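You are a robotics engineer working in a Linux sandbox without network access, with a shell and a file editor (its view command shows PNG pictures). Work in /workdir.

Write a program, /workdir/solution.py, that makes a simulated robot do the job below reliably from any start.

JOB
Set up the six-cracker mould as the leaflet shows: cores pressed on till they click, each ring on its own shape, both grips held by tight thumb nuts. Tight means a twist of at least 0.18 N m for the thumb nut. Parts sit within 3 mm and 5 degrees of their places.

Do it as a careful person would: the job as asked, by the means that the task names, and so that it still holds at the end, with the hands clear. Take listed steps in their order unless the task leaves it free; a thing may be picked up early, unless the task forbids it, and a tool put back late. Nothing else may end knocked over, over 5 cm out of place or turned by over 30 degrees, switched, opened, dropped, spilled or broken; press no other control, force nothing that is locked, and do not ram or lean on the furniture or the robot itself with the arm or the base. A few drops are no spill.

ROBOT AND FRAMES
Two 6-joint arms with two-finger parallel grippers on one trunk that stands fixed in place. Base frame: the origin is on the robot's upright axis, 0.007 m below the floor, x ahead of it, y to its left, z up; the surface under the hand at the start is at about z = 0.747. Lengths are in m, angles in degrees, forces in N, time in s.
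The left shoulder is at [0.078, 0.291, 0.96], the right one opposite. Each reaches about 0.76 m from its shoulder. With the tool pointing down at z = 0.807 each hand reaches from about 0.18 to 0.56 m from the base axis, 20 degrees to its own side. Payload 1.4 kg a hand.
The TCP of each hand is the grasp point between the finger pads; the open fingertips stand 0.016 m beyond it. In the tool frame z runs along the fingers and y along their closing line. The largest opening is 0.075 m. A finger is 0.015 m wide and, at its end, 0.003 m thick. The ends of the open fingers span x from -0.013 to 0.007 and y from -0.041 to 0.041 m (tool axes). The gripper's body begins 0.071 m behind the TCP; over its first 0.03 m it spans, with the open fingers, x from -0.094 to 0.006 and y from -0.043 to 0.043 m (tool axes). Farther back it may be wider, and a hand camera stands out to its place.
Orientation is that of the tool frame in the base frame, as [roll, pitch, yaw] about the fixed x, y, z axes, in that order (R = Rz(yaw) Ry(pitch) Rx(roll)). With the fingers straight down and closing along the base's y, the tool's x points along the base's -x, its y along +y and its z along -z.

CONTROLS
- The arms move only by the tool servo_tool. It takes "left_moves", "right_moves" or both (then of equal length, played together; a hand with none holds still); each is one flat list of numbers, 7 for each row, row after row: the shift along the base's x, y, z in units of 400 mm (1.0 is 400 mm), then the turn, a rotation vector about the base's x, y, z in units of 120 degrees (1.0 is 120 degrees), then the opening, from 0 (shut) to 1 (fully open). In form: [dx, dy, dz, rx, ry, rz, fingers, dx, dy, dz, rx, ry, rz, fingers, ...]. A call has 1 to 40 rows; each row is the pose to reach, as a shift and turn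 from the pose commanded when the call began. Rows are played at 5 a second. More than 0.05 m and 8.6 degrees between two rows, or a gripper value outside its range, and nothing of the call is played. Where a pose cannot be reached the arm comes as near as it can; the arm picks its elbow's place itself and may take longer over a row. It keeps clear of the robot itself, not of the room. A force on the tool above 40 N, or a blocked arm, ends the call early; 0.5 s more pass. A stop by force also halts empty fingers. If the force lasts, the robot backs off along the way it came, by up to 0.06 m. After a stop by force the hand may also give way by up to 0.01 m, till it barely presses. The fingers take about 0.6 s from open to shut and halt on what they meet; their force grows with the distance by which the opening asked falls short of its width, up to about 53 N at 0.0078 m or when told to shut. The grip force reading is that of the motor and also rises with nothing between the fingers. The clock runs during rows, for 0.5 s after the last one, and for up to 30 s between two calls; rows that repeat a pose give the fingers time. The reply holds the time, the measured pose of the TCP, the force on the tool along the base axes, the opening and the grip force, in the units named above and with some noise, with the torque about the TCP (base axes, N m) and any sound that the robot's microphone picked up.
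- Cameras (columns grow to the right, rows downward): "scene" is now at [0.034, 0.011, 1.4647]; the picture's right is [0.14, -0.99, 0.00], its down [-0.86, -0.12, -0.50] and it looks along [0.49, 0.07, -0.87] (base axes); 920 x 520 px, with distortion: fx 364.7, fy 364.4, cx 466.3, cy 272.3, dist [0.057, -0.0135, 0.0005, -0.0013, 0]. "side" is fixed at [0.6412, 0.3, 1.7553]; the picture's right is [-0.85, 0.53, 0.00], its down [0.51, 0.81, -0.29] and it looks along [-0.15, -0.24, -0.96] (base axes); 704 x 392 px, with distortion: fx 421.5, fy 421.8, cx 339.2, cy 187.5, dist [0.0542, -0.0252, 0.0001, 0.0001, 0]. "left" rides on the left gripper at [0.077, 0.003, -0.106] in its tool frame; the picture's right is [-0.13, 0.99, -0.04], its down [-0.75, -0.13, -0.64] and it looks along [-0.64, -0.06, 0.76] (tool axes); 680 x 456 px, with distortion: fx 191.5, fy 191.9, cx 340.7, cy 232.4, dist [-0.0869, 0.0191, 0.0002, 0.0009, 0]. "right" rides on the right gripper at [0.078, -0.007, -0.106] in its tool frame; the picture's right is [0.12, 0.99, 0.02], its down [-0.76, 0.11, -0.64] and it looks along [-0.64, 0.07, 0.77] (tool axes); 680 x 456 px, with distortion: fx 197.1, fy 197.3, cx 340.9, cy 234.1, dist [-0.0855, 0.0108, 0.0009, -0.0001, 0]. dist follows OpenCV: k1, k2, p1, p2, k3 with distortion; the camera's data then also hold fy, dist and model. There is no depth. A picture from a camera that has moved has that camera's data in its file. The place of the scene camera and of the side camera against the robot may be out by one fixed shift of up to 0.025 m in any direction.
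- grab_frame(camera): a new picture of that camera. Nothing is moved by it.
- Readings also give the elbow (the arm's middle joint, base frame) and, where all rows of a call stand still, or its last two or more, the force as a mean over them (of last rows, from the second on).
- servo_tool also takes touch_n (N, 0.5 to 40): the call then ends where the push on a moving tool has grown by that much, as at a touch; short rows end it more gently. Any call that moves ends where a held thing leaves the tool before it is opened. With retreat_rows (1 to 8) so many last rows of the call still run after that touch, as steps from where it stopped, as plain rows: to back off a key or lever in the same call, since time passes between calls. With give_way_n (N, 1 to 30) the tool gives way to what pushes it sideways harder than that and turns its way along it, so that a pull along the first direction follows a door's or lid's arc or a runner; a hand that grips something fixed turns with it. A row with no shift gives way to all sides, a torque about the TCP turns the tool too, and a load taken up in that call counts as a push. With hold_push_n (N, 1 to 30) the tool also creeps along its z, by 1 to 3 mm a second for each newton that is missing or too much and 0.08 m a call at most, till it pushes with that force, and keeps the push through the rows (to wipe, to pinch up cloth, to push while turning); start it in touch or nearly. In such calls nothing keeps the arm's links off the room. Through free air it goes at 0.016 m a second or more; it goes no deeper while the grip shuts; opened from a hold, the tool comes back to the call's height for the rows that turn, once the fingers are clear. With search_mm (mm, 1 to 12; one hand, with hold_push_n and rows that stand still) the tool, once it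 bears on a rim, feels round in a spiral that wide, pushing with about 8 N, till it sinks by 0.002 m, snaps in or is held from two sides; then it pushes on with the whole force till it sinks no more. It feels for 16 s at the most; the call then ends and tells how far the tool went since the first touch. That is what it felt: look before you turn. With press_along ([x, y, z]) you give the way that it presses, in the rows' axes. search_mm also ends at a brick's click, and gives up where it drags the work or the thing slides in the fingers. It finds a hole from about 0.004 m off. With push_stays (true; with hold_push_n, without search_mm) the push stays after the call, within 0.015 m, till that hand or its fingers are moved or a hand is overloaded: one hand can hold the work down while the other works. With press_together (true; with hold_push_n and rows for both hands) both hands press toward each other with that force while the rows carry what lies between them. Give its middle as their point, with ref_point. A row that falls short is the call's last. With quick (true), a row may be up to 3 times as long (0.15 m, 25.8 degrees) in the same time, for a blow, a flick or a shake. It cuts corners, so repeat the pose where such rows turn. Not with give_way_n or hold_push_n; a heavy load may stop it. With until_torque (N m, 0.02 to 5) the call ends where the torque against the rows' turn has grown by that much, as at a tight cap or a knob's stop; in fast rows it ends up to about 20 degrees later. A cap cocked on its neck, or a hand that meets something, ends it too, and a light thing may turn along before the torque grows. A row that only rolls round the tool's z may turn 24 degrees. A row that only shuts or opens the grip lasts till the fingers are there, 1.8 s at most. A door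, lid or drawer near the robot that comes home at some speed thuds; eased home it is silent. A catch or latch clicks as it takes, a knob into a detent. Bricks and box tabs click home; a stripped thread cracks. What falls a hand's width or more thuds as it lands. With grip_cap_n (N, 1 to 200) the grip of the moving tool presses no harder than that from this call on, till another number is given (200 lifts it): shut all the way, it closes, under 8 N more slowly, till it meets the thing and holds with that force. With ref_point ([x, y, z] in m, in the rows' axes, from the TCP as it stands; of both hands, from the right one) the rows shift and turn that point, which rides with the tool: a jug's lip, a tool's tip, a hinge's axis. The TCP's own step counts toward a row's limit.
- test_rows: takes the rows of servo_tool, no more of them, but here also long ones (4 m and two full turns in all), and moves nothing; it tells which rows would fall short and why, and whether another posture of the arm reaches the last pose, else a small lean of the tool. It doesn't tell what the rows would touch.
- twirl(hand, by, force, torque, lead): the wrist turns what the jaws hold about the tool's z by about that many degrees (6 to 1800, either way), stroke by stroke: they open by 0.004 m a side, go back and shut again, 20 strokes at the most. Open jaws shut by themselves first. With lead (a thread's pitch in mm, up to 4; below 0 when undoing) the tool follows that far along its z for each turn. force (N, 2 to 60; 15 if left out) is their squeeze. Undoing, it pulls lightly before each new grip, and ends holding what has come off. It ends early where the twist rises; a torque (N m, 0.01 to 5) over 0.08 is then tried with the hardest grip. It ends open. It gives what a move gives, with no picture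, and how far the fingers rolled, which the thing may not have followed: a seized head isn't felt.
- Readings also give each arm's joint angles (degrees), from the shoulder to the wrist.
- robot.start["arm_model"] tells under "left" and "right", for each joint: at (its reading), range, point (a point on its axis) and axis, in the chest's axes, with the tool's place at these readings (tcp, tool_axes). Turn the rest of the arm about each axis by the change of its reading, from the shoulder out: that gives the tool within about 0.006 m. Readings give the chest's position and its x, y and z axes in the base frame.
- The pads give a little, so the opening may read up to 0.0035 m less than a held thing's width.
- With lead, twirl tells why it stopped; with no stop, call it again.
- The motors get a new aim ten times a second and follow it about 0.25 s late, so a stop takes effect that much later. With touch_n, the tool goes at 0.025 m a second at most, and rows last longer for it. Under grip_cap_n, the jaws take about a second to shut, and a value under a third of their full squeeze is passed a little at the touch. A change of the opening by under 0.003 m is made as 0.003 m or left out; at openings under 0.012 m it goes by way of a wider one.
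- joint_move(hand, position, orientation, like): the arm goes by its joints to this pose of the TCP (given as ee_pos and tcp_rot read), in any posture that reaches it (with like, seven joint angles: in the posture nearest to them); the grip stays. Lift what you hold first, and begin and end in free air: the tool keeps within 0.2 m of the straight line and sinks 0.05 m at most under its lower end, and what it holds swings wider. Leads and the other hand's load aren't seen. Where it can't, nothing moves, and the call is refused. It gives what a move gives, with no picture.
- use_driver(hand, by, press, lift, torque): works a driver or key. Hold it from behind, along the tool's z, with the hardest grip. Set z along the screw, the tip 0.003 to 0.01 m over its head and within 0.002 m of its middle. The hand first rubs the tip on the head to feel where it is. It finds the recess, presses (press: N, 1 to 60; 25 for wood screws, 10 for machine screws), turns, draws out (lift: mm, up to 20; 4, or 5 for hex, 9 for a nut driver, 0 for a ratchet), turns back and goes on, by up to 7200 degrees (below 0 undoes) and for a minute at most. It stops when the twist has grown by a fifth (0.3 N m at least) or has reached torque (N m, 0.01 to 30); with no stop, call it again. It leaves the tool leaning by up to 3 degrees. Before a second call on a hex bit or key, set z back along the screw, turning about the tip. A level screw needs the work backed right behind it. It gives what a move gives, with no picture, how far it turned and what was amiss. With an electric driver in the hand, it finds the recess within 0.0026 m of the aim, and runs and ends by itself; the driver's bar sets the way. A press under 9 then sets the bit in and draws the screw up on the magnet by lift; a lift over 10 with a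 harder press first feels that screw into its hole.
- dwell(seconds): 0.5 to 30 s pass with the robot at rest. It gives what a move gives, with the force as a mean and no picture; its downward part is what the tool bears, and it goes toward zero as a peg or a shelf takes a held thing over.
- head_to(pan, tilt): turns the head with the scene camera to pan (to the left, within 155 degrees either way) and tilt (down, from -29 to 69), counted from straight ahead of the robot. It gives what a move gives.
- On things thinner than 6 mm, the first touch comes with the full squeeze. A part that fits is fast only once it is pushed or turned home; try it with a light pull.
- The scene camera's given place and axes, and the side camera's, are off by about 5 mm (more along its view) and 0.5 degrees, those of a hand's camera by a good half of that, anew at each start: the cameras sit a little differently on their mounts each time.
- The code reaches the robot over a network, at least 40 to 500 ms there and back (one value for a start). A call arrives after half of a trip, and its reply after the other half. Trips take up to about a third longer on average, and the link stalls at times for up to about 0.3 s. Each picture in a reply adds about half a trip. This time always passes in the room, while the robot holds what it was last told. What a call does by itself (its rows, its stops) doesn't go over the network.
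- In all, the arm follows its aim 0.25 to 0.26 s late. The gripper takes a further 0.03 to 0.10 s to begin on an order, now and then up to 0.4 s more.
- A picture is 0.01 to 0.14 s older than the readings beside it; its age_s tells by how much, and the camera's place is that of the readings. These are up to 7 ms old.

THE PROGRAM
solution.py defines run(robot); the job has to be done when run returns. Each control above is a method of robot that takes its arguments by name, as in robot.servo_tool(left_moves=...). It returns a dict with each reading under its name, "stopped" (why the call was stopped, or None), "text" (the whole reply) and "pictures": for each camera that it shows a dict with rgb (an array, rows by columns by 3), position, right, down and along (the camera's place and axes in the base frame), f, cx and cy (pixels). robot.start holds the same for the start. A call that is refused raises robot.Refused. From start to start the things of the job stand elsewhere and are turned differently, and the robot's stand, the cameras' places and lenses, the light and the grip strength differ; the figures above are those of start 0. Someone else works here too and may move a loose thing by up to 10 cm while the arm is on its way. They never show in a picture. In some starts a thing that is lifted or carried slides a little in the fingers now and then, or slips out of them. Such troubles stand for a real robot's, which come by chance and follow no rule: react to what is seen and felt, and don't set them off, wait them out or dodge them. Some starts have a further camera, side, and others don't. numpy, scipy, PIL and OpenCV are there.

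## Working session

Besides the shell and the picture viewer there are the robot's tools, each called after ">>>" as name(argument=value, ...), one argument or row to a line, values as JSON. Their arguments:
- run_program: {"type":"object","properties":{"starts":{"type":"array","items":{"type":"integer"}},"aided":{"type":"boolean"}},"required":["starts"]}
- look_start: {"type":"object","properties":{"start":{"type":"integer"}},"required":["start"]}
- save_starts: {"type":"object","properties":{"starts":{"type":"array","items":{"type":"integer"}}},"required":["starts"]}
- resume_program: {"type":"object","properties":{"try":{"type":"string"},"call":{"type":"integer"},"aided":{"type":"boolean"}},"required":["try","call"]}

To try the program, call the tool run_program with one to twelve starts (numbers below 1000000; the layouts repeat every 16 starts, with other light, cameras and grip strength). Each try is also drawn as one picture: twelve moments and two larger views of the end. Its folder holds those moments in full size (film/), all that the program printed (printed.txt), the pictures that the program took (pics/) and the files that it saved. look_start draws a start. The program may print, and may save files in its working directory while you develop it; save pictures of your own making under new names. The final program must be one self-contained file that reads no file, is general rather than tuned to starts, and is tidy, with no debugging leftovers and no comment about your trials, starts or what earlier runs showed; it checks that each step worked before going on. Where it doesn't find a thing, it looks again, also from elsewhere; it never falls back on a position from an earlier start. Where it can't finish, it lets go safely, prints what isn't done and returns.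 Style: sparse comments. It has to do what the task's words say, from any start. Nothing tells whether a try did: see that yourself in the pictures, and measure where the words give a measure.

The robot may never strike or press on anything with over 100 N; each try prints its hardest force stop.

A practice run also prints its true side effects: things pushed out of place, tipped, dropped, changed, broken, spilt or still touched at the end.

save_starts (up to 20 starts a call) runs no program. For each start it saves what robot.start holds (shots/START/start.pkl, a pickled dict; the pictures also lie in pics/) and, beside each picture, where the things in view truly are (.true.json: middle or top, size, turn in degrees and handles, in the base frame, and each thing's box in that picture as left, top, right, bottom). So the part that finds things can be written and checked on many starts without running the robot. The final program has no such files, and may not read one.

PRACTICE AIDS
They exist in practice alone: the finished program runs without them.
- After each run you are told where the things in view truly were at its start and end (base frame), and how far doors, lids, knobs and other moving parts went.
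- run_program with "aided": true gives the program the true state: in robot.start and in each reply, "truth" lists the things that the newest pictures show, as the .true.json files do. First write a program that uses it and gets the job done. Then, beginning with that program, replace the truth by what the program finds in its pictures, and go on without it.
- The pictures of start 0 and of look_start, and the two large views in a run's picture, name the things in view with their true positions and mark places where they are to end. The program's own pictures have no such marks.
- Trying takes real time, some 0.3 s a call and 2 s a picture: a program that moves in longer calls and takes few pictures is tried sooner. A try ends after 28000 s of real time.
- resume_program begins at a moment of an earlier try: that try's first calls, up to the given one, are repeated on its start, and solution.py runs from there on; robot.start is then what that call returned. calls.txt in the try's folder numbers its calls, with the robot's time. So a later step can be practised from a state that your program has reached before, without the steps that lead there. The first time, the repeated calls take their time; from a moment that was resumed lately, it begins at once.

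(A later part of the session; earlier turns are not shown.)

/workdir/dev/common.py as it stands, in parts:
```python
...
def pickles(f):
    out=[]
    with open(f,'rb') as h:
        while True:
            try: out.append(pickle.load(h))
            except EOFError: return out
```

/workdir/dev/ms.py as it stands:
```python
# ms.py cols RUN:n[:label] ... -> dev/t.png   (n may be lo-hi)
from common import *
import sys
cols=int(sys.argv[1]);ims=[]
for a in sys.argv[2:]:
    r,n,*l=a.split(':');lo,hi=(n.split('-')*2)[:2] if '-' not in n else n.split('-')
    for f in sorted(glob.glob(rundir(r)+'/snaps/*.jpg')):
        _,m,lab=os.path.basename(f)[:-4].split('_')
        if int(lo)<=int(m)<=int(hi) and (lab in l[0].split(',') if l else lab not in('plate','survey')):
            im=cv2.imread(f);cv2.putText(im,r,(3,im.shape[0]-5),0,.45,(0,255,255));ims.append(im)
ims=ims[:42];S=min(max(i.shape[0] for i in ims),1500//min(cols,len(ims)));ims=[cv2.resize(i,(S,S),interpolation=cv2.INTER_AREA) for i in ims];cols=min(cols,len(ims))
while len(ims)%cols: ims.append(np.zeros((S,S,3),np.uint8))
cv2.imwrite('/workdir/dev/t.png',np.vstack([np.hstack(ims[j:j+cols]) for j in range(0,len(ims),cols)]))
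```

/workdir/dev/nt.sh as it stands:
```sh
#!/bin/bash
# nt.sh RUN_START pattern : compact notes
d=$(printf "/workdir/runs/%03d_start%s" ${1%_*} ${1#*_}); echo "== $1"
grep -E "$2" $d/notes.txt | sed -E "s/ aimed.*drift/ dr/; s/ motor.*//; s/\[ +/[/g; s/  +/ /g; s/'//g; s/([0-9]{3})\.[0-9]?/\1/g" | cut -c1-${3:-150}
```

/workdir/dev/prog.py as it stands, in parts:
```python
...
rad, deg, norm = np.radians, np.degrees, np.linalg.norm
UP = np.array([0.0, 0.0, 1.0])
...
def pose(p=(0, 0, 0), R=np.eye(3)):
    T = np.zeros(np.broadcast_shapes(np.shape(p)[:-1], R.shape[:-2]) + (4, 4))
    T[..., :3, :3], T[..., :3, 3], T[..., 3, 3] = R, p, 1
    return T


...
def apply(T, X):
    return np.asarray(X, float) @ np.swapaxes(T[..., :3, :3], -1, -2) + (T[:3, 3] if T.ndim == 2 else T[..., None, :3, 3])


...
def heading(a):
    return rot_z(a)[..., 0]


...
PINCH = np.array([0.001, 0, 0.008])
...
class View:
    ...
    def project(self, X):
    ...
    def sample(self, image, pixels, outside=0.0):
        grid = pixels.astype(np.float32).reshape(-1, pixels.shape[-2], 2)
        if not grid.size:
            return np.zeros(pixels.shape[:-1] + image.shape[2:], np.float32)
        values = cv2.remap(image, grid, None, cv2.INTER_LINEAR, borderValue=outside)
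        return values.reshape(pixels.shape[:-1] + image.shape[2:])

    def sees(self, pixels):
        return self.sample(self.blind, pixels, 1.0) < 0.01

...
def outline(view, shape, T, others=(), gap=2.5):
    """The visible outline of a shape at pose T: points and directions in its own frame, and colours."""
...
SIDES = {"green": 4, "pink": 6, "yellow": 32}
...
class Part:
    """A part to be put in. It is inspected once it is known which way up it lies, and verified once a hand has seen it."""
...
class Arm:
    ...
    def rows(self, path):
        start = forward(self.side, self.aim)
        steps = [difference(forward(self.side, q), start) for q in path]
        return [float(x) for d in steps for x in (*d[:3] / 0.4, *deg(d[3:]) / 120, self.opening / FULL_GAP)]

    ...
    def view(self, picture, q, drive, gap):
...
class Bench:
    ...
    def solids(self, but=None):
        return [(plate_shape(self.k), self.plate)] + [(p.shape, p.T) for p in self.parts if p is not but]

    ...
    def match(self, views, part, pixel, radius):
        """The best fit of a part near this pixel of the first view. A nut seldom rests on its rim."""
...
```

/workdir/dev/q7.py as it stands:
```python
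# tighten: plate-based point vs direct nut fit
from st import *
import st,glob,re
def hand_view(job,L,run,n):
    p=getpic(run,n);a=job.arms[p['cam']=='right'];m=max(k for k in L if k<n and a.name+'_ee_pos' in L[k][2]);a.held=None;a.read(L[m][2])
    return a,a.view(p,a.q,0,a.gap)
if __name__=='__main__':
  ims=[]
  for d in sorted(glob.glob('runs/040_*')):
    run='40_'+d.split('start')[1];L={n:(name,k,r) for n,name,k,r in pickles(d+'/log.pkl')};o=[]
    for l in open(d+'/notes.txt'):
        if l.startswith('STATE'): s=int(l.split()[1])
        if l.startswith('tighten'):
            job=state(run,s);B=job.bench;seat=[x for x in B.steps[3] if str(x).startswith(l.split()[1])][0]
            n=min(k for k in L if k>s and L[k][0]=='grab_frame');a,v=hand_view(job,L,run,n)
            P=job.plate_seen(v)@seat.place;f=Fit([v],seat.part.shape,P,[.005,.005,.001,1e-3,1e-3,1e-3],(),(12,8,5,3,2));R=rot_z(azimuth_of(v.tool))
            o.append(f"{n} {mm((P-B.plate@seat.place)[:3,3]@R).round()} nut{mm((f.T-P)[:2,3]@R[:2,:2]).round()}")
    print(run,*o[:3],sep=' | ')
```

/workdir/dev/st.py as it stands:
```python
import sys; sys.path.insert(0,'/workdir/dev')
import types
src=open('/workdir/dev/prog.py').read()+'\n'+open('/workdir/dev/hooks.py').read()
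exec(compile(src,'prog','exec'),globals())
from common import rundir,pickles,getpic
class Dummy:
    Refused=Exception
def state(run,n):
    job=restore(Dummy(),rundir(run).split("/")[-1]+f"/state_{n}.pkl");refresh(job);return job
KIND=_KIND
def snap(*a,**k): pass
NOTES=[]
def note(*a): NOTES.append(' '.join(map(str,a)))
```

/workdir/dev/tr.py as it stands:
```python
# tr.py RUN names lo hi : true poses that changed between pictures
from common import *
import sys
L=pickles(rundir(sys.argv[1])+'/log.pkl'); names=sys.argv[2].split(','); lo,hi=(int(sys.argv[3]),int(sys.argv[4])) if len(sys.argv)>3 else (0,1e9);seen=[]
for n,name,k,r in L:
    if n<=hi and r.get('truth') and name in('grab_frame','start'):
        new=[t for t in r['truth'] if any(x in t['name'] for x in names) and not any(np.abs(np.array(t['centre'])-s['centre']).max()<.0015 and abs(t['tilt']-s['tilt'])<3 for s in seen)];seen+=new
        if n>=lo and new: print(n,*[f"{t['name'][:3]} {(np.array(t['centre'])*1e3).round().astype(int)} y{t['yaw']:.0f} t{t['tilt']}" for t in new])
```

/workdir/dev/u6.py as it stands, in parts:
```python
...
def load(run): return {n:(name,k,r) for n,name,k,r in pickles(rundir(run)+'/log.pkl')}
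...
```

>>> run_program(
  starts=[128,130,131,132,133,135,136,137,140,141,142,143],
  aided=true,
)

```text
start 128: the program ran to its end; ended at 1713 s after 850 calls; force stops 0; side effects: none; picture: runs/042_start128/film.png
truly, at the start (base frame, m): round ring middle [0.702, 0.274, 0.761], turned -53.0 degrees; six-sided ring middle [0.529, 0.263, 0.765], turned -44.0 degrees; square ring middle [0.452, 0.314, 0.765], turned -28.0 degrees; round ring middle [0.447, -0.223, 0.765], turned -37.0 degrees; six-sided ring middle [0.354, -0.178, 0.765], turned 37.0 degrees; square ring middle [0.57, -0.22, 0.765], turned -106.0 degrees; wooden grip middle [0.428, 0.158, 0.765], turned 63.0 degrees; wooden grip middle [0.37, -0.025, 0.765], turned 86.0 degrees; mould core middle [0.393, 0.211, 0.764], turned 46.0 degrees; mould core middle [0.292, 0.14, 0.755], turned -129.0 degrees; mould core middle [0.332, 0.107, 0.768], turned 144.0 degrees; mould core middle [0.322, 0.064, 0.764], turned 60.0 degrees; mould core middle [0.316, -0.009, 0.764], turned 74.0 degrees; mould core middle [0.319, -0.083, 0.764], turned -97.0 degrees; thumb nut middle [0.322, 0.266, 0.754], turned -180.0 degrees; thumb nut middle [0.278, -0.143, 0.763], turned 152.0 degrees
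truly, at the end (base frame, m): round ring middle [0.511, 0.111, 0.781], turned -142.0 degrees; six-sided ring middle [0.571, 0.021, 0.781], turned -41.0 degrees; square ring middle [0.587, 0.095, 0.781], turned -12.0 degrees; round ring middle [0.557, -0.052, 0.781], turned -10.0 degrees; six-sided ring middle [0.496, 0.037, 0.781], turned 78.0 degrees; square ring middle [0.482, -0.037, 0.781], turned -10.0 degrees; wooden grip middle [0.562, 0.167, 0.781], turned -12.0 degrees; wooden grip middle [0.505, -0.109, 0.781], turned -12.0 degrees; mould core middle [0.482, -0.037, 0.79], turned 163.0 degrees; mould core middle [0.587, 0.095, 0.79], turned 161.0 degrees; mould core middle [0.497, 0.037, 0.79], turned 153.0 degrees; mould core middle [0.512, 0.11, 0.79], turned -137.0 degrees; mould core middle [0.572, 0.021, 0.79], turned -159.0 degrees; mould core middle [0.557, -0.052, 0.79], turned 162.0 degrees; thumb nut middle [0.563, 0.167, 0.797], turned 62.0 degrees; thumb nut middle [0.506, -0.108, 0.797], turned -29.0 degrees
Trying again: a core is not where it was seen
Trying again: a core is not where it was seen
Trying again: a core is not where it was seen

start 130: the program ran to its end; ended at 1677 s after 864 calls; force stops 0; side effects: none; picture: runs/042_start130/film.png
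truly, at the start (base frame, m): round ring middle [0.391, 0.653, 0.756], turned 146.0 degrees; six-sided ring middle [0.308, 0.602, 0.756], turned 85.0 degrees; square ring middle [0.206, 0.571, 0.756], turned 160.0 degrees; round ring middle [0.611, 0.198, 0.756], turned -159.0 degrees; six-sided ring middle [0.503, 0.168, 0.756], turned -169.0 degrees; square ring middle [0.69, 0.289, 0.756], turned -59.0 degrees; wooden grip middle [0.324, 0.396, 0.756], turned 127.0 degrees; wooden grip middle [0.412, 0.259, 0.756], turned 133.0 degrees; mould core middle [0.204, 0.385, 0.755], turned -61.0 degrees; mould core middle [0.247, 0.347, 0.755], turned 6.0 degrees; mould core middle [0.306, 0.316, 0.755], turned 67.0 degrees; mould core middle [0.312, 0.291, 0.759], turned -175.0 degrees; mould core middle [0.338, 0.25, 0.755], turned 17.0 degrees; mould core middle [0.369, 0.208, 0.755], turned 121.0 degrees; thumb nut middle [0.167, 0.471, 0.753], turned 28.0 degrees; thumb nut middle [0.463, 0.092, 0.753], turned -82.0 degrees
truly, at the end (base frame, m): round ring middle [0.394, 0.469, 0.773], turned 121.0 degrees; six-sided ring middle [0.444, 0.405, 0.773], turned 68.0 degrees; square ring middle [0.46, 0.522, 0.773], turned -142.0 degrees; round ring middle [0.561, 0.392, 0.773], turned -140.0 degrees; six-sided ring middle [0.51, 0.456, 0.773], turned -112.0 degrees; square ring middle [0.494, 0.34, 0.773], turned -52.0 degrees; wooden grip middle [0.383, 0.552, 0.773], turned -142.0 degrees; wooden grip middle [0.571, 0.31, 0.773], turned -142.0 degrees; mould core middle [0.444, 0.405, 0.783], turned -110.0 degrees; mould core middle [0.394, 0.47, 0.783], turned -111.0 degrees; mould core middle [0.46, 0.522, 0.783], turned -82.0 degrees; mould core middle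 [0.511, 0.457, 0.783], turned -60.0 degrees; mould core middle [0.495, 0.34, 0.783], turned -91.0 degrees; mould core middle [0.561, 0.392, 0.783], turned -82.0 degrees; thumb nut middle [0.383, 0.552, 0.791], turned 4.0 degrees; thumb nut middle [0.572, 0.31, 0.791], turned -2.0 degrees
Trying again: stopped in row 5 (left hand): the held thing left the tool; the commanded pose is now the measured one
Trying again: a nut is not where it was seen

start 131: the program ran to its end; ended at 1619 s after 873 calls; force stops 0; side effects: none; picture: runs/042_start131/film.png
truly, at the start (base frame, m): round ring middle [0.686, -0.18, 0.761], turned -130.0 degrees; six-sided ring middle [0.602, 0.283, 0.761], turned -54.0 degrees; square ring middle [0.511, 0.298, 0.761], turned 112.0 degrees; round ring middle [0.451, 0.26, 0.761], turned 2.0 degrees; six-sided ring middle [0.504, -0.207, 0.761], turned 128.0 degrees; square ring middle [0.574, -0.175, 0.761], turned -72.0 degrees; wooden grip middle [0.434, 0.117, 0.761], turned 76.0 degrees; wooden grip middle [0.469, -0.027, 0.761], turned 94.0 degrees; mould core middle [0.367, 0.211, 0.76], turned -32.0 degrees; mould core middle [0.319, 0.152, 0.751], turned 113.0 degrees; mould core middle [0.365, 0.047, 0.764], turned -99.0 degrees; mould core middle [0.378, 0.014, 0.764], turned -105.0 degrees; mould core middle [0.383, -0.1, 0.76], turned -16.0 degrees; mould core middle [0.407, -0.144, 0.76], turned 12.0 degrees; thumb nut middle [0.389, 0.255, 0.759], turned 92.0 degrees; thumb nut middle [0.43, -0.16, 0.759], turned -57.0 degrees
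truly, at the end (base frame, m): round ring middle [0.63, -0.008, 0.776], turned -118.0 degrees; six-sided ring middle [0.619, 0.064, 0.776], turned -81.0 degrees; square ring middle [0.608, 0.135, 0.776], turned 99.0 degrees; round ring middle [0.535, 0.123, 0.776], turned -11.0 degrees; six-sided ring middle [0.546, 0.052, 0.776], turned 158.0 degrees; square ring middle [0.557, -0.019, 0.776], turned -81.0 degrees; wooden grip middle [0.603, -0.076, 0.776], turned 9.0 degrees; wooden grip middle [0.562, 0.191, 0.776], turned -171.0 degrees; mould core middle [0.546, 0.052, 0.785], turned 136.0 degrees; mould core middle [0.63, -0.008, 0.785], turned -118.0 degrees; mould core middle [0.608, 0.135, 0.785], turned -75.0 degrees; mould core middle [0.535, 0.123, 0.785], turned -80.0 degrees; mould core middle [0.557, -0.019, 0.785], turned 132.0 degrees; mould core middle [0.619, 0.063, 0.785], turned -115.0 degrees; thumb nut middle [0.562, 0.191, 0.792], turned -154.0 degrees; thumb nut middle [0.603, -0.076, 0.792], turned 42.0 degrees

start 132: the program ran to its end; ended at 1399 s after 810 calls; force stops 0; side effects: none; picture: runs/042_start132/film.png
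truly, at the start (base frame, m): round ring middle [0.467, 0.3, 0.767], turned -84.0 degrees; six-sided ring middle [0.548, 0.281, 0.767], turned -96.0 degrees; square ring middle [0.615, 0.247, 0.767], turned 77.0 degrees; round ring middle [0.439, -0.221, 0.764], turned -111.0 degrees; six-sided ring middle [0.381, -0.138, 0.767], turned -138.0 degrees; square ring middle [0.589, -0.201, 0.765], turned -151.0 degrees; wooden grip middle [0.405, 0.166, 0.767], turned 43.0 degrees; wooden grip middle [0.387, -0.026, 0.767], turned -105.0 degrees; mould core middle [0.347, 0.277, 0.765], turned -12.0 degrees; mould core middle [0.29, 0.192, 0.756], turned 122.0 degrees; mould core middle [0.347, 0.109, 0.765], turned 48.0 degrees; mould core middle [0.341, 0.061, 0.765], turned 150.0 degrees; mould core middle [0.331, 0.036, 0.77], turned -178.0 degrees; mould core middle [0.323, -0.055, 0.765], turned 61.0 degrees; thumb nut middle [0.39, 0.327, 0.764], turned -62.0 degrees; thumb nut middle [0.283, -0.089, 0.764], turned -142.0 degrees
truly, at the end (base frame, m): round ring middle [0.509, 0.137, 0.782], turned -112.0 degrees; six-sided ring middle [0.571, 0.046, 0.782], turned -101.0 degrees; square ring middle [0.586, 0.121, 0.782], turned 79.0 degrees; round ring middle [0.556, -0.03, 0.782], turned -39.0 degrees; six-sided ring middle [0.494, 0.062, 0.782], turned -102.0 degrees; square ring middle [0.478, -0.015, 0.782], turned -101.0 degrees; wooden grip middle [0.561, 0.195, 0.782], turned -12.0 degrees; wooden grip middle [0.504, -0.088, 0.782], turned 168.0 degrees; mould core middle [0.509, 0.137, 0.792], turned 64.0 degrees; mould core middle [0.494, 0.061, 0.792], turned 70.0 degrees; mould core middle [0.572, 0.046, 0.792], turned 69.0 degrees; mould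 core middle [0.556, -0.03, 0.792], turned -180.0 degrees; mould core middle [0.479, -0.014, 0.792], turned 144.0 degrees; mould core middle [0.587, 0.121, 0.792], turned 124.0 degrees; thumb nut middle [0.562, 0.195, 0.8], turned -100.0 degrees; thumb nut middle [0.504, -0.088, 0.8], turned 172.0 degrees

start 133: the program ran to its end; ended at 2225 s after 1032 calls; force stops 0; side effects: none; picture: runs/042_start133/film.png
truly, at the start (base frame, m): round ring middle [0.749, 0.285, 0.761], turned 88.0 degrees; six-sided ring middle [0.627, 0.28, 0.761], turned 144.0 degrees; square ring middle [0.534, 0.274, 0.761], turned 117.0 degrees; round ring middle [0.654, -0.209, 0.761], turned 178.0 degrees; six-sided ring middle [0.559, -0.214, 0.761], turned 175.0 degrees; square ring middle [0.758, -0.208, 0.761], turned 137.0 degrees; wooden grip middle [0.537, 0.156, 0.761], turned -121.0 degrees; wooden grip middle [0.537, -0.034, 0.761], turned 89.0 degrees; mould core middle [0.461, 0.25, 0.76], turned 13.0 degrees; mould core middle [0.447, 0.185, 0.76], turned -25.0 degrees; mould core middle [0.452, 0.1, 0.764], turned 116.0 degrees; mould core middle [0.447, 0.033, 0.764], turned -163.0 degrees; mould core middle [0.458, -0.01, 0.76], turned -20.0 degrees; mould core middle [0.478, -0.064, 0.76], turned -78.0 degrees; thumb nut middle [0.435, 0.29, 0.759], turned 170.0 degrees; thumb nut middle [0.493, -0.108, 0.759], turned -33.0 degrees
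truly, at the end (base frame, m): round ring middle [0.626, 0.135, 0.778], turned 66.0 degrees; six-sided ring middle [0.707, 0.057, 0.778], turned 150.0 degrees; square ring middle [0.706, 0.136, 0.778], turned 90.0 degrees; round ring middle [0.707, -0.022, 0.778], turned -152.0 degrees; six-sided ring middle [0.627, 0.057, 0.778], turned -150.0 degrees; square ring middle [0.627, -0.021, 0.778], turned -180.0 degrees; wooden grip middle [0.666, 0.203, 0.777], turned -180.0 degrees; wooden grip middle [0.667, -0.09, 0.777], turned 0.0 degrees; mould core middle [0.707, 0.057, 0.788], turned -125.0 degrees; mould core middle [0.627, -0.022, 0.788], turned 133.0 degrees; mould core middle [0.626, 0.135, 0.788], turned 147.0 degrees; mould core middle [0.627, 0.056, 0.788], turned -141.0 degrees; mould core middle [0.707, 0.135, 0.788], turned -76.0 degrees; mould core middle [0.707, -0.021, 0.788], turned 144.0 degrees; thumb nut middle [0.666, 0.203, 0.795], turned 97.0 degrees; thumb nut middle [0.668, -0.09, 0.795], turned -159.0 degrees
Trying again: the fingers did not close on the plate
Trying again: the near right green ring does not go on

start 135: the program ran to its end; ended at 1534 s after 827 calls; force stops 0; side effects: none; picture: runs/042_start135/film.png
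truly, at the start (base frame, m): round ring middle [0.685, 0.312, 0.755], turned -25.0 degrees; six-sided ring middle [0.583, 0.301, 0.755], turned 72.0 degrees; square ring middle [0.588, -0.198, 0.755], turned -132.0 degrees; round ring middle [0.451, 0.269, 0.755], turned -106.0 degrees; six-sided ring middle [0.492, -0.261, 0.755], turned -145.0 degrees; square ring middle [0.746, -0.21, 0.755], turned 14.0 degrees; wooden grip middle [0.459, 0.099, 0.755], turned 102.0 degrees; wooden grip middle [0.489, -0.046, 0.755], turned 79.0 degrees; mould core middle [0.366, 0.205, 0.754], turned -39.0 degrees; mould core middle [0.425, 0.112, 0.754], turned 34.0 degrees; mould core middle [0.404, 0.038, 0.758], turned -7.0 degrees; mould core middle [0.424, -0.02, 0.758], turned 28.0 degrees; mould core middle [0.421, -0.077, 0.758], turned -166.0 degrees; mould core middle [0.421, -0.11, 0.758], turned -89.0 degrees; thumb nut middle [0.37, 0.286, 0.752], turned 60.0 degrees; thumb nut middle [0.436, -0.198, 0.752], turned 114.0 degrees
truly, at the end (base frame, m): round ring middle [0.65, -0.036, 0.771], turned -65.0 degrees; six-sided ring middle [0.642, 0.043, 0.771], turned 36.0 degrees; square ring middle [0.57, -0.044, 0.771], turned -174.0 degrees; round ring middle [0.554, 0.113, 0.771], turned -88.0 degrees; six-sided ring middle [0.562, 0.034, 0.771], turned -24.0 degrees; square ring middle [0.634, 0.121, 0.771], turned 6.0 degrees; wooden grip middle [0.587, 0.185, 0.771], turned -174.0 degrees; wooden grip middle [0.617, -0.109, 0.771], turned 6.0 degrees; mould core middle [0.643, 0.042, 0.781], turned 172.0 degrees; mould core middle [0.651, -0.036, 0.781], turned 139.0 degrees; mould core middle [0.554, 0.113, 0.781], turned 16.0 degrees; mould core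 middle [0.635, 0.121, 0.781], turned 51.0 degrees; mould core middle [0.57, -0.044, 0.781], turned -162.0 degrees; mould core middle [0.562, 0.034, 0.781], turned -48.0 degrees; thumb nut middle [0.587, 0.185, 0.788], turned 134.0 degrees; thumb nut middle [0.617, -0.109, 0.788], turned -172.0 degrees
Trying again: a core is not where it was seen

start 136: the program ran to its end; ended at 1982 s after 1007 calls; force stops 0; side effects: none; picture: runs/042_start136/film.png
truly, at the start (base frame, m): round ring middle [0.728, 0.065, 0.763], turned -46.0 degrees; six-sided ring middle [0.63, -0.36, 0.763], turned -85.0 degrees; square ring middle [0.581, 0.121, 0.763], turned 152.0 degrees; round ring middle [0.508, -0.363, 0.763], turned 65.0 degrees; six-sided ring middle [0.653, 0.072, 0.763], turned 95.0 degrees; square ring middle [0.694, -0.394, 0.763], turned 58.0 degrees; wooden grip middle [0.515, -0.062, 0.763], turned 98.0 degrees; wooden grip middle [0.514, -0.244, 0.763], turned 91.0 degrees; mould core middle [0.421, -0.003, 0.753], turned -99.0 degrees; mould core middle [0.405, -0.082, 0.753], turned 113.0 degrees; mould core middle [0.435, -0.131, 0.762], turned 28.0 degrees; mould core middle [0.478, -0.139, 0.766], turned 131.0 degrees; mould core middle [0.481, -0.26, 0.762], turned 22.0 degrees; mould core middle [0.45, -0.307, 0.762], turned 28.0 degrees; thumb nut middle [0.427, 0.056, 0.754], turned -147.0 degrees; thumb nut middle [0.44, -0.378, 0.761], turned -8.0 degrees
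truly, at the end (base frame, m): round ring middle [0.6, -0.068, 0.779], turned -86.0 degrees; six-sided ring middle [0.594, -0.144, 0.779], turned -95.0 degrees; square ring middle [0.678, -0.075, 0.778], turned 86.0 degrees; round ring middle [0.665, -0.226, 0.778], turned 96.0 degrees; six-sided ring middle [0.671, -0.15, 0.778], turned 26.0 degrees; square ring middle [0.588, -0.219, 0.779], turned 85.0 degrees; wooden grip middle [0.644, -0.005, 0.778], turned 175.0 degrees; wooden grip middle [0.621, -0.288, 0.778], turned -5.0 degrees; mould core middle [0.678, -0.075, 0.788], turned -167.0 degrees; mould core middle [0.6, -0.069, 0.788], turned -171.0 degrees; mould core middle [0.672, -0.15, 0.788], turned 163.0 degrees; mould core middle [0.594, -0.144, 0.788], turned 135.0 degrees; mould core middle [0.588, -0.219, 0.788], turned 151.0 degrees; mould core middle [0.666, -0.225, 0.788], turned -153.0 degrees; thumb nut middle [0.644, -0.006, 0.795], turned 151.0 degrees; thumb nut middle [0.622, -0.288, 0.795], turned 94.0 degrees
Trying again: there is no room to take a nut
Trying again: there is no room to take a nut

start 137: the program ran to its end; ended at 1685 s after 929 calls; force stops 0; side effects: none; picture: runs/042_start137/film.png
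truly, at the start (base frame, m): round ring middle [0.679, 0.222, 0.752], turned -143.0 degrees; six-sided ring middle [0.606, 0.209, 0.752], turned -127.0 degrees; square ring middle [0.487, 0.237, 0.752], turned 57.0 degrees; round ring middle [0.557, -0.271, 0.752], turned 48.0 degrees; six-sided ring middle [0.483, -0.234, 0.752], turned -98.0 degrees; square ring middle [0.677, -0.283, 0.752], turned 77.0 degrees; wooden grip middle [0.466, 0.083, 0.752], turned 97.0 degrees; wooden grip middle [0.465, -0.09, 0.752], turned 72.0 degrees; mould core middle [0.416, 0.155, 0.751], turned -12.0 degrees; mould core middle [0.369, 0.125, 0.751], turned 96.0 degrees; mould core middle [0.387, 0.025, 0.751], turned -17.0 degrees; mould core middle [0.389, -0.017, 0.755], turned 151.0 degrees; mould core middle [0.385, -0.093, 0.755], turned 63.0 degrees; mould core middle [0.391, -0.135, 0.751], turned -53.0 degrees; thumb nut middle [0.432, 0.254, 0.749], turned -15.0 degrees; thumb nut middle [0.397, -0.178, 0.749], turned -105.0 degrees
truly, at the end (base frame, m): round ring middle [0.561, 0.067, 0.769], turned -175.0 degrees; six-sided ring middle [0.642, -0.021, 0.769], turned -153.0 degrees; square ring middle [0.646, 0.062, 0.769], turned 87.0 degrees; round ring middle [0.638, -0.104, 0.769], turned 72.0 degrees; six-sided ring middle [0.557, -0.017, 0.769], turned -33.0 degrees; square ring middle [0.553, -0.1, 0.769], turned 87.0 degrees; wooden grip middle [0.607, 0.136, 0.769], turned 177.0 degrees; wooden grip middle [0.592, -0.174, 0.769], turned -3.0 degrees; mould core middle [0.646, 0.062, 0.779], turned -68.0 degrees; mould core middle [0.554, -0.099, 0.779], turned 159.0 degrees; mould core middle [0.638, -0.103, 0.779], turned 118.0 degrees; mould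 core middle [0.562, 0.066, 0.779], turned 174.0 degrees; mould core middle [0.558, -0.016, 0.779], turned 97.0 degrees; mould core middle [0.642, -0.021, 0.779], turned 147.0 degrees; thumb nut middle [0.608, 0.136, 0.787], turned 66.0 degrees; thumb nut middle [0.593, -0.173, 0.787], turned -38.0 degrees

start 140: the program ran to its end; ended at 1864 s after 873 calls; force stops 0; side effects: none; picture: runs/042_start140/film.png
truly, at the start (base frame, m): round ring middle [0.708, 0.083, 0.756], turned -98.0 degrees; six-sided ring middle [0.572, -0.369, 0.756], turned -144.0 degrees; square ring middle [0.569, 0.152, 0.756], turned 148.0 degrees; round ring middle [0.675, -0.392, 0.756], turned 128.0 degrees; six-sided ring middle [0.43, -0.356, 0.756], turned 10.0 degrees; square ring middle [0.614, 0.12, 0.756], turned -31.0 degrees; wooden grip middle [0.519, -0.021, 0.756], turned -83.0 degrees; wooden grip middle [0.469, -0.183, 0.756], turned 67.0 degrees; mould core middle [0.377, 0.045, 0.746], turned 152.0 degrees; mould core middle [0.379, -0.014, 0.746], turned 3.0 degrees; mould core middle [0.424, -0.066, 0.759], turned -28.0 degrees; mould core middle [0.417, -0.138, 0.759], turned -104.0 degrees; mould core middle [0.402, -0.166, 0.759], turned -141.0 degrees; mould core middle [0.396, -0.221, 0.755], turned 52.0 degrees; thumb nut middle [0.431, 0.139, 0.753], turned -105.0 degrees; thumb nut middle [0.39, -0.321, 0.753], turned 75.0 degrees
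truly, at the end (base frame, m): round ring middle [0.577, -0.044, 0.771], turned -117.0 degrees; six-sided ring middle [0.642, -0.128, 0.771], turned -158.0 degrees; square ring middle [0.652, -0.054, 0.771], turned 172.0 degrees; round ring middle [0.631, -0.201, 0.771], turned 144.0 degrees; six-sided ring middle [0.567, -0.117, 0.771], turned 81.0 degrees; square ring middle [0.556, -0.19, 0.771], turned -98.0 degrees; wooden grip middle [0.624, 0.015, 0.771], turned -8.0 degrees; wooden grip middle [0.585, -0.26, 0.771], turned -8.0 degrees; mould core middle [0.642, -0.128, 0.781], turned 87.0 degrees; mould core middle [0.631, -0.201, 0.781], turned 112.0 degrees; mould core middle [0.578, -0.044, 0.781], turned -37.0 degrees; mould core middle [0.567, -0.117, 0.781], turned -120.0 degrees; mould core middle [0.556, -0.19, 0.781], turned -149.0 degrees; mould core middle [0.653, -0.055, 0.781], turned 134.0 degrees; thumb nut middle [0.624, 0.015, 0.788], turned -5.0 degrees; thumb nut middle [0.585, -0.259, 0.788], turned 142.0 degrees

start 141: the program ran to its end; ended at 1758 s after 898 calls; force stops 0; side effects: none; picture: runs/042_start141/film.png
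truly, at the start (base frame, m): round ring middle [0.697, -0.03, 0.762], turned -116.0 degrees; six-sided ring middle [0.565, -0.003, 0.765], turned -139.0 degrees; square ring middle [0.509, -0.493, 0.765], turned 164.0 degrees; round ring middle [0.45, -0.021, 0.765], turned 164.0 degrees; six-sided ring middle [0.407, -0.451, 0.765], turned 161.0 degrees; square ring middle [0.613, -0.535, 0.765], turned -32.0 degrees; wooden grip middle [0.438, -0.173, 0.765], turned -88.0 degrees; wooden grip middle [0.415, -0.333, 0.765], turned 86.0 degrees; mould core middle [0.372, -0.127, 0.764], turned -30.0 degrees; mould core middle [0.3, -0.17, 0.755], turned 177.0 degrees; mould core middle [0.352, -0.249, 0.769], turned -17.0 degrees; mould core middle [0.36, -0.292, 0.764], turned -12.0 degrees; mould core middle [0.328, -0.315, 0.769], turned -10.0 degrees; mould core middle [0.325, -0.427, 0.764], turned -46.0 degrees; thumb nut middle [0.374, -0.044, 0.763], turned 67.0 degrees; thumb nut middle [0.34, -0.454, 0.763], turned -7.0 degrees
truly, at the end (base frame, m): round ring middle [0.572, -0.35, 0.782], turned -139.0 degrees; six-sided ring middle [0.582, -0.27, 0.782], turned -157.0 degrees; square ring middle [0.489, -0.34, 0.782], turned 173.0 degrees; round ring middle [0.509, -0.179, 0.782], turned 147.0 degrees; six-sided ring middle [0.499, -0.26, 0.782], turned -157.0 degrees; square ring middle [0.592, -0.19, 0.782], turned 83.0 degrees; wooden grip middle [0.559, -0.115, 0.782], turned 173.0 degrees; wooden grip middle [0.521, -0.415, 0.782], turned 173.0 degrees; mould core middle [0.592, -0.19, 0.793], turned 111.0 degrees; mould core middle [0.51, -0.179, 0.793], turned 45.0 degrees; mould core middle [0.499, -0.26, 0.793], turned -30.0 degrees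; mould core middle [0.489, -0.34, 0.793], turned 98.0 degrees; mould core middle [0.582, -0.27, 0.793], turned -98.0 degrees; mould core middle [0.572, -0.351, 0.793], turned 49.0 degrees; thumb nut middle [0.56, -0.114, 0.8], turned 130.0 degrees; thumb nut middle [0.522, -0.416, 0.8], turned 118.0 degrees
Trying again: there is no room to take a green ring

start 142: the program ran to its end; ended at 1620 s after 929 calls; force stops 0; side effects: none; picture: runs/042_start142/film.png
truly, at the start (base frame, m): round ring middle [0.748, 0.341, 0.747], turned 97.0 degrees; six-sided ring middle [0.592, 0.313, 0.75], turned 22.0 degrees; square ring middle [0.506, 0.322, 0.75], turned 57.0 degrees; round ring middle [0.692, -0.182, 0.75], turned -96.0 degrees; six-sided ring middle [0.577, -0.132, 0.75], turned 57.0 degrees; square ring middle [0.789, -0.125, 0.75], turned -34.0 degrees; wooden grip middle [0.505, 0.184, 0.75], turned -86.0 degrees; wooden grip middle [0.539, -0.024, 0.75], turned 89.0 degrees; mould core middle [0.438, 0.188, 0.749], turned 38.0 degrees; mould core middle [0.382, 0.163, 0.741], turned -116.0 degrees; mould core middle [0.429, 0.096, 0.753], turned 24.0 degrees; mould core middle [0.437, 0.026, 0.753], turned 149.0 degrees; mould core middle [0.472, -0.031, 0.749], turned -18.0 degrees; mould core middle [0.468, -0.087, 0.753], turned 35.0 degrees; thumb nut middle [0.419, 0.363, 0.748], turned 128.0 degrees; thumb nut middle [0.497, -0.162, 0.748], turned -35.0 degrees
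truly, at the end (base frame, m): round ring middle [0.586, 0.165, 0.767], turned 66.0 degrees; six-sided ring middle [0.594, 0.086, 0.767], turned -24.0 degrees; square ring middle [0.667, 0.173, 0.767], turned 96.0 degrees; round ring middle [0.683, 0.015, 0.767], turned -91.0 degrees; six-sided ring middle [0.675, 0.094, 0.767], turned 35.0 degrees; square ring middle [0.602, 0.007, 0.767], turned 6.0 degrees; wooden grip middle [0.619, 0.237, 0.767], turned 5.0 degrees; wooden grip middle [0.65, -0.058, 0.767], turned 6.0 degrees; mould core middle [0.675, 0.094, 0.777], turned 51.0 degrees; mould core middle [0.667, 0.173, 0.777], turned -131.0 degrees; mould core middle [0.594, 0.086, 0.777], turned 59.0 degrees; mould core middle [0.586, 0.164, 0.777], turned 169.0 degrees; mould core middle [0.683, 0.015, 0.777], turned 87.0 degrees; mould core middle [0.602, 0.007, 0.777], turned 50.0 degrees; thumb nut middle [0.62, 0.237, 0.784], turned -119.0 degrees; thumb nut middle [0.65, -0.058, 0.784], turned -44.0 degrees
Trying again: stopped in row 5 (right hand): the held thing left the tool; the commanded pose is now the measured one

start 143: the program ran to its end; ended at 1722 s after 901 calls; force stops 0; side effects: none; picture: runs/042_start143/film.png
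truly, at the start (base frame, m): round ring middle [0.635, 0.226, 0.767], turned -86.0 degrees; six-sided ring middle [0.768, 0.289, 0.767], turned 142.0 degrees; square ring middle [0.522, 0.235, 0.767], turned 96.0 degrees; round ring middle [0.664, -0.234, 0.767], turned 177.0 degrees; six-sided ring middle [0.562, -0.26, 0.767], turned 77.0 degrees; square ring middle [0.762, -0.219, 0.767], turned -95.0 degrees; wooden grip middle [0.55, 0.08, 0.767], turned -71.0 degrees; wooden grip middle [0.534, -0.113, 0.767], turned 129.0 degrees; mould core middle [0.425, 0.169, 0.766], turned -15.0 degrees; mould core middle [0.431, 0.122, 0.766], turned -177.0 degrees; mould core middle [0.461, 0.061, 0.766], turned 12.0 degrees; mould core middle [0.467, -0.023, 0.766], turned 52.0 degrees; mould core middle [0.455, -0.076, 0.766], turned -162.0 degrees; mould core middle [0.47, -0.115, 0.766], turned -97.0 degrees; thumb nut middle [0.442, 0.251, 0.764], turned 112.0 degrees; thumb nut middle [0.451, -0.251, 0.764], turned -161.0 degrees
truly, at the end (base frame, m): round ring middle [0.614, 0.077, 0.783], turned -101.0 degrees; six-sided ring middle [0.696, 0.0, 0.783], turned 152.0 degrees; square ring middle [0.694, 0.078, 0.783], turned 91.0 degrees; round ring middle [0.697, -0.079, 0.783], turned -171.0 degrees; six-sided ring middle [0.615, -0.002, 0.783], turned 151.0 degrees; square ring middle [0.617, -0.081, 0.783], turned -89.0 degrees; wooden grip middle [0.658, -0.148, 0.783], turned 1.0 degrees; wooden grip middle [0.652, 0.145, 0.783], turned -179.0 degrees; mould core middle [0.617, -0.08, 0.793], turned 166.0 degrees; mould core middle [0.614, 0.076, 0.793], turned -160.0 degrees; mould core middle [0.695, 0.078, 0.793], turned -87.0 degrees; mould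 core middle [0.696, 0.0, 0.793], turned -90.0 degrees; mould core middle [0.616, -0.002, 0.793], turned -173.0 degrees; mould core middle [0.697, -0.079, 0.793], turned 57.0 degrees; thumb nut middle [0.653, 0.146, 0.8], turned 52.0 degrees; thumb nut middle [0.659, -0.148, 0.8], turned 130.0 degrees
```

```bash
cd /workdir; grep -h END runs/042_*/notes.txt | cut -c1-70 | awk '{print $NF}' | tr '\n' ' '; for s in 128 130 131 132 133 135 136 137 140 141 142 143; do bash dev/nt.sh 42_$s 'TROUBLE|audit|sweep|weed|RAKE' 175; done
```

```text
[] [] [] [] [] [] [] [] [] [] [] [] == 42_128
TROUBLE 86 a core is not where it was seen [advance, <genexpr>, deliver, inspect, locate]
TROUBLE 351 a core is not where it was seen [advance, <genexpr>, deliver, inspect, locate]
TROUBLE 360 a core is not where it was seen [advance, <genexpr>, deliver, inspect, locate]
sweep 366 16 core [448 -164 767 ] 0.64
== 42_130
audit 33 MISSED nut [0.167, 0.471, 0.753] t0; EXTRA nut [0.693 0.134 0.745]
audit 34 MISSED nut [0.167, 0.471, 0.753] t0; EXTRA nut [0.698 0.125 0.745]
audit 103 MISSED nut [0.167, 0.471, 0.753] t0; EXTRA nut [0.698 0.125 0.745]
audit 180 MISSED nut [0.167, 0.471, 0.753] t0; EXTRA nut [0.698 0.125 0.745]
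audit 230 MISSED nut [0.167, 0.471, 0.753] t0; EXTRA nut [0.694 0.126 0.751]
audit 279 MISSED nut [0.167, 0.471, 0.753] t0; EXTRA nut [0.694 0.126 0.751]
audit 313 MISSED nut [0.167, 0.471, 0.753] t0; EXTRA nut [0.694 0.126 0.751]
audit 386 MISSED nut [0.167, 0.471, 0.753] t0; EXTRA nut [0.698 0.125 0.745]
audit 407 MISSED nut [0.167, 0.471, 0.753] t0; EXTRA nut [0.696 0.127 0.745]
audit 428 MISSED nut [0.167, 0.471, 0.753] t0; EXTRA nut [0.693 0.125 0.751]
audit 449 MISSED nut [0.167, 0.471, 0.753] t0; EXTRA nut [0.697 0.127 0.745]
audit 480 MISSED nut [0.167, 0.471, 0.753] t0; EXTRA nut [0.694 0.126 0.751]
audit 501 MISSED nut [0.167, 0.471, 0.753] t0; EXTRA nut [0.699 0.126 0.745]
audit 522 MISSED nut [0.167, 0.471, 0.753] t0; EXTRA nut [0.697 0.127 0.745]
TROUBLE 530 stopped in row 5 (left hand): the held thing left the tool; the commanded pose is now the measured one [advance, <genexpr>, deliver, take, rise, servo]
audit 539 MISSED nut [0.167, 0.471, 0.753] t0; EXTRA nut [0.697 0.124 0.745]
audit 563 MISSED nut [0.167, 0.471, 0.753] t0; EXTRA nut [0.697 0.124 0.745]
audit 588 MISSED nut [0.167, 0.471, 0.753] t0; EXTRA nut [0.693 0.125 0.751]
audit 618 MISSED nut [0.167, 0.471, 0.753] t0; EXTRA nut [0.699 0.125 0.745]
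audit 726 MISSED nut [0.167, 0.471, 0.753] t0; EXTRA nut [0.699 0.125 0.745]
TROUBLE 731 a nut is not where it was seen [advance, <genexpr>, deliver, inspect, locate]
sweep 740 16 nut [166 469 754] 0.82
== 42_131
== 42_132
== 42_133
TROUBLE 163 the fingers did not close on the plate [draw_board, slide_board]
TROUBLE 628 the near right green ring does not go on [advance, <genexpr>, deliver, put_in, insert]
== 42_135
TROUBLE 280 a core is not where it was seen [advance, <genexpr>, deliver, take, locate]
== 42_136
TROUBLE 112 there is no room to take a nut [draw_board, <genexpr>, deliver, take, regrasp]
TROUBLE 163 there is no room to take a nut [draw_board, <genexpr>, deliver, take, regrasp]
== 42_137
== 42_140
sweep 62 15 core [378 46. 746] 0.77
sweep 65 16 core [382 -12.6 746] 0.64
== 42_141
RAKE 184 yellow ring [696 -30.1 765] cost -6.6 (left, [[588, 25.6, 819], [527, 57.3, 819]], -27, np.float64(45.0), np.float64(30.000000000000057))
TROUBLE 514 there is no room to take a green ring [advance, <genexpr>, deliver, take, regrasp]
== 42_142
sweep 60 16 core [380 170 741] 0.62
RAKE 112 green ring [788 -118 750] cost -3.8 (right, [[664, -125, 784], [607, -128, 784]], 3, np.float64(50.0), np.float64(43.0))
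RAKE 134 yellow ring [746 346 750 ] cost -6.6 (left, [[629, 360, 801], [561, 367, 801]], -6, np.float64(45.0), np.float64(30.00000000000003))
TROUBLE 711 stopped in row 5 (right hand): the held thing left the tool; the commanded pose is now the measured one [advance, <genexpr>, deliver, take, rise, servo]
== 42_143
```

```bash
cd /workdir; for x in 128:86 128:351 128:360 130:530 142:711 133:163 136:112 136:163 141:514; do s=${x%:*}; echo "== $x"; grep -B5 -E "^TROUBLE ${x#*:} " runs/042_start$s/notes.txt | grep -vE "^(plate|TROUBLE|STATE|  align)" | sed -E 's/  +/ /g' | cut -c1-140; done; python3 dev/tr.py 42_128 core 60 366 | cut -c1-100 | (head -4; echo ...; tail -5); python3 dev/ms.py 8 42_128:86 42_128:351 42_128:360 42_130:527-530 42_142:705-711 42_136:108-112 42_136:163
```

```text
== 128:86
 held [ 0.4 0.1 -0.4] [-0. 0.3 -0.1] merit 0.74 gap -1.4
 held [0. 0.1 0. ] [ 0. -0.4 -0. ] merit 0.33 gap -1.4
 set down [0. 0.1 1.5] tilt 5
 locate core [ 3.2 -0.4 -0.3] tilt 0 merit 0.25
== 128:351
 confirm 344 far right core [0. 0. 0.8] tilt 0.4 merit 0.51
 locate core [ 0.1 -1.4 0.7] tilt 0 merit 0.25
== 128:360
 locate core [ 7.1 1.2 -1.1] tilt 90 merit 0.22
== 130:530
MOVE 523 grip [324.9 394.7 757.4] tilt 0 cost 0.4 ('left', 20, -51, 'left grip', [382.2, 552.0, 784.1], 38, 20)
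 locate grip [ 0. -0. -0.1] tilt 0 merit 0.85
 locate grip [ 0.1 -0.7 -2.1] tilt 0 merit 0.86
 landed [-0.9 -0.8 0.5] opening 57.9
== 142:711
 locate nut [-0. 0.1 -0.1] tilt 0 merit 0.86
 felt -0.9 [1.8, 0.5, 1.7]
 locate nut [-2.2 1.1 -0. ] tilt 0 merit 0.50
 landed [ 1. -2.4 -1.8] opening 46.4
== 133:163
 at plate [ 1.1 0.3 -0.8]
slide -135.1 left 45.0 5.4 board [616.7 59.3]
 at plate [1.1 0. 0.9]
== 136:112
 locate nut [-0.2 0.7 3.6] tilt 47 merit 0.75
 hole nut tilt 47 cos 0.95 measure 0.46
MOVE 110 nut [425.8 58.6 755.6] tilt 47 cost 2.3 ('left', 20, -153, 'None', [546.0, 46.9, 771.9], -45, 20)
 locate nut [-1.3 0.7 -0. ] tilt 0 merit 0.43
== 136:163
MOVE 161 nut [422.4 57.5 755.6] tilt 0 cost 2.8 ('right', 30, 12, 'None', [497.5, 30.1, 771.4], 75, 30)
 locate nut [ 1.5 0.1 -0.2] tilt 41 merit 0.86
== 141:514
MOVE 512 green [ 557. -533.5 768.4] tilt 0 cost 0.4 ('right', 20, -33, 'far left green ring', [546.1, -185.5, 795.0], -6, 20)
 locate green [ 6.8 -4.2 -0.5] tilt 14 merit 0.86
72 mou [394 213 764] y53 t90 mou [319 -85 764] y-82 t90
75 mou [312 -11 803] y52 t87
77 mou [ 449 -154  816] y-177 t8
84 mou [ 449 -156  768] y179 t0
...
```

View /workdir/dev/t.png

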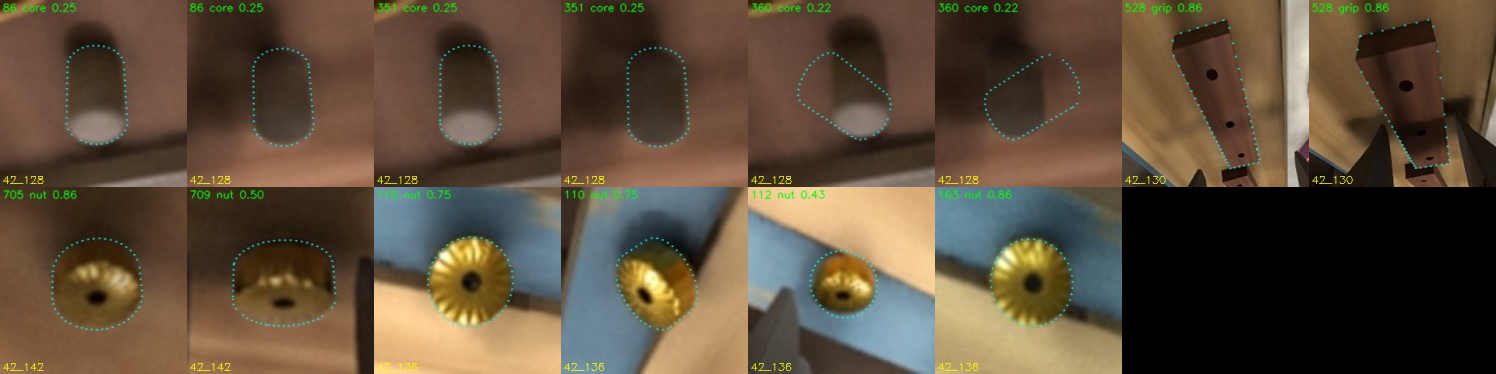

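```bash
cd /workdir; cat > dev/u8.py <<'E'
# dataset of core inspections with truth; merit vs crispness for true and displaced hypotheses
from q7 import *
import glob,pickle,sys
def crisp(view,shape,T,others):
    X,out,_=outline(view,shape,T,others,1.5)
    at=view.project(apply(T,X+np.arange(-5,5.1,1)[:,None,None]*out));ok=view.sees(at).all(0)
    return np.log(view.sample(view.rgb,at)+8)[:,ok]
rng=np.random.default_rng(0);rows=[]
for d in sorted(glob.glob('runs/04[12]_*'))[int(sys.argv[1])::2]:
    run=d[6:8]+'_'+d.split('start')[1];L={n:(name,k,r) for n,name,k,r in pickles(d+'/log.pkl')}
    F=[int(f.split('_')[-2]) for f in sorted(glob.glob(d+'/snaps/*_core.jpg'))];S=[int(l.split()[1]) for l in open(d+'/notes.txt') if l.startswith('STATE')]
    for n in sorted(set(F)):
        G=[k for k in L if L[k][0]=='grab_frame' and k<=n]
        if F.count(n)!=2 or n-G[-2]!=2 or not [s for s in S if s<n] or L[n-1][2].get(L[n][1]['camera']+'_finger_gap',0)<.07: continue
        s=[s for s in S if s<n][-1];job=state(run,s);B=job.bench;vs=[hand_view(job,L,run,k)[1] for k in G[-2:]]
        T0=[t for t in L[max(k for k in G if k<s and L[k][1]['camera']=='scene')][2]['truth'] if KIND.get(t['name']) in SIDES]
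        off=np.median([min((p.middle-t['centre'] for p in B.parts if p.kind==KIND[t['name']]),key=norm) for t in T0],0)
        C=[t for t in L[n][2]['truth'] if 'core' in t['name']]
        if not C: continue
        aim=(apply(vs[0].tool,PINCH)+apply(vs[1].tool,PINCH))/2-.055*UP;t=min(C,key=lambda t:norm(aim-off-t['centre']))
        if norm(aim-off-t['centre'])>.03 or (run,n>360)==('41_112',True) or (run,n>340)==('41_116',True): continue
        B.parts=[p for p in B.parts if p.kind!='core' or norm(p.middle-off-t['centre'])>.016 and min(norm(p.middle-off-c['centre']) for c in C)<.014]
        for true in (1,0):
            p=Part('core',B.k,pose(off+t['centre']+(0 if true else rng.uniform(.02,.03)*heading(rng.uniform(0,7)))))
            f=B.match(vs,p,vs[0].project(p.middle),.008)
            if f: rows.append(dict(run=run,n=n,true=true,err=norm(f.T[:3,3]-off-t['centre']),right=(abs(f.T[2,2])<.5)==(abs(t['tilt']-90)<40),merit=f.merit,prof=[crisp(v,p.shape,f.T,B.solids()) for v in vs]))
            elif true: print('nofit',run,n)
pickle.dump(rows,open(f'/tmp/u8_{sys.argv[1]}.pkl','wb'))
E
export OMP_NUM_THREADS=1; time (python3 dev/u8.py 0 & python3 dev/u8.py 1; wait); cat > dev/u9.py <<'E'
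import pickle,numpy as np
from scipy.ndimage import gaussian_filter1d as g
R=sum((pickle.load(open(f'/tmp/u8_{i}.pkl','rb')) for i in (0,1)),[])
def c1(P,k=1.3):
    out=[]
    for p in P:
        s=np.linalg.norm(np.diff(g(p,1.5,1)[[0,3,7,10]],axis=0),axis=2);out.append(s[1]>k*np.maximum(s[0],s[2])+.03)
    return np.concatenate(out).mean()
pos=[r for r in R if r['true'] and r['right']];neg=[r for r in R if not r['true'] and r['err']>.008]
print(len(pos),len(neg),'wrong attitude',[(r['run'],r['n'],round(r['merit'],2)) for r in R if r['true'] and not r['right']])
for name,f in (('merit',lambda r:r['merit']),('c1.3',lambda r:c1(r['prof'])),('c2',lambda r:c1(r['prof'],2)),('sum',lambda r:c1(r['prof'],1.5)+r['merit'])):
    print(name,np.percentile([f(r) for r in pos],[0,1,3,10,50]).round(2),np.percentile([f(r) for r in neg],[50,75,90,97,100]).round(2))
E
python3 dev/u9.py
```

```text
Traceback (most recent call last):
  File "/workdir/dev/u8.py", line 26, in <module>
    if f: rows.append(dict(run=run,n=n,true=true,err=norm(f.T[:3,3]-off-t['centre']),right=(abs(f.T[2,2])<.5)==(abs(t['tilt']-90)<40),merit=f.merit,prof=[crisp(v,p.shape,f.T,B.solids()) for v in vs]))
                                                                                                                                                          ~~~~~^^^^^^^^^^^^^^^^^^^^^^^^^^
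  File "/workdir/dev/u8.py", line 6, in crisp
    at=view.project(apply(T,X+np.arange(-5,5.1,1)[:,None,None]*out));ok=view.sees(at).all(0)
                                                                        ~~~~~~~~~^^^^
  File "prog", line 321, in sees
  File "prog", line 314, in sample
ValueError: cannot reshape array of size 0 into shape (0,2)
Traceback (most recent call last):
  File "/workdir/dev/u8.py", line 26, in <module>
    if f: rows.append(dict(run=run,n=n,true=true,err=norm(f.T[:3,3]-off-t['centre']),right=(abs(f.T[2,2])<.5)==(abs(t['tilt']-90)<40),merit=f.merit,prof=[crisp(v,p.shape,f.T,B.solids()) for v in vs]))
                                                                                                                                                          ~~~~~^^^^^^^^^^^^^^^^^^^^^^^^^^
  File "/workdir/dev/u8.py", line 6, in crisp
    at=view.project(apply(T,X+np.arange(-5,5.1,1)[:,None,None]*out));ok=view.sees(at).all(0)
                                                                        ~~~~~~~~~^^^^
  File "prog", line 321, in sees
  File "prog", line 314, in sample
ValueError: cannot reshape array of size 0 into shape (0,2)

real	0m49.658s
user	1m2.093s
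sys	0m1.090s
Traceback (most recent call last):
  File "/workdir/dev/u9.py", line 3, in <module>
    R=sum((pickle.load(open(f'/tmp/u8_{i}.pkl','rb')) for i in (0,1)),[])
  File "/workdir/dev/u9.py", line 3, in <genexpr>
    R=sum((pickle.load(open(f'/tmp/u8_{i}.pkl','rb')) for i in (0,1)),[])
                       ~~~~^^^^^^^^^^^^^^^^^^^^^^^^^
FileNotFoundError: [Errno 2] No such file or directory: '/tmp/u8_0.pkl'
```

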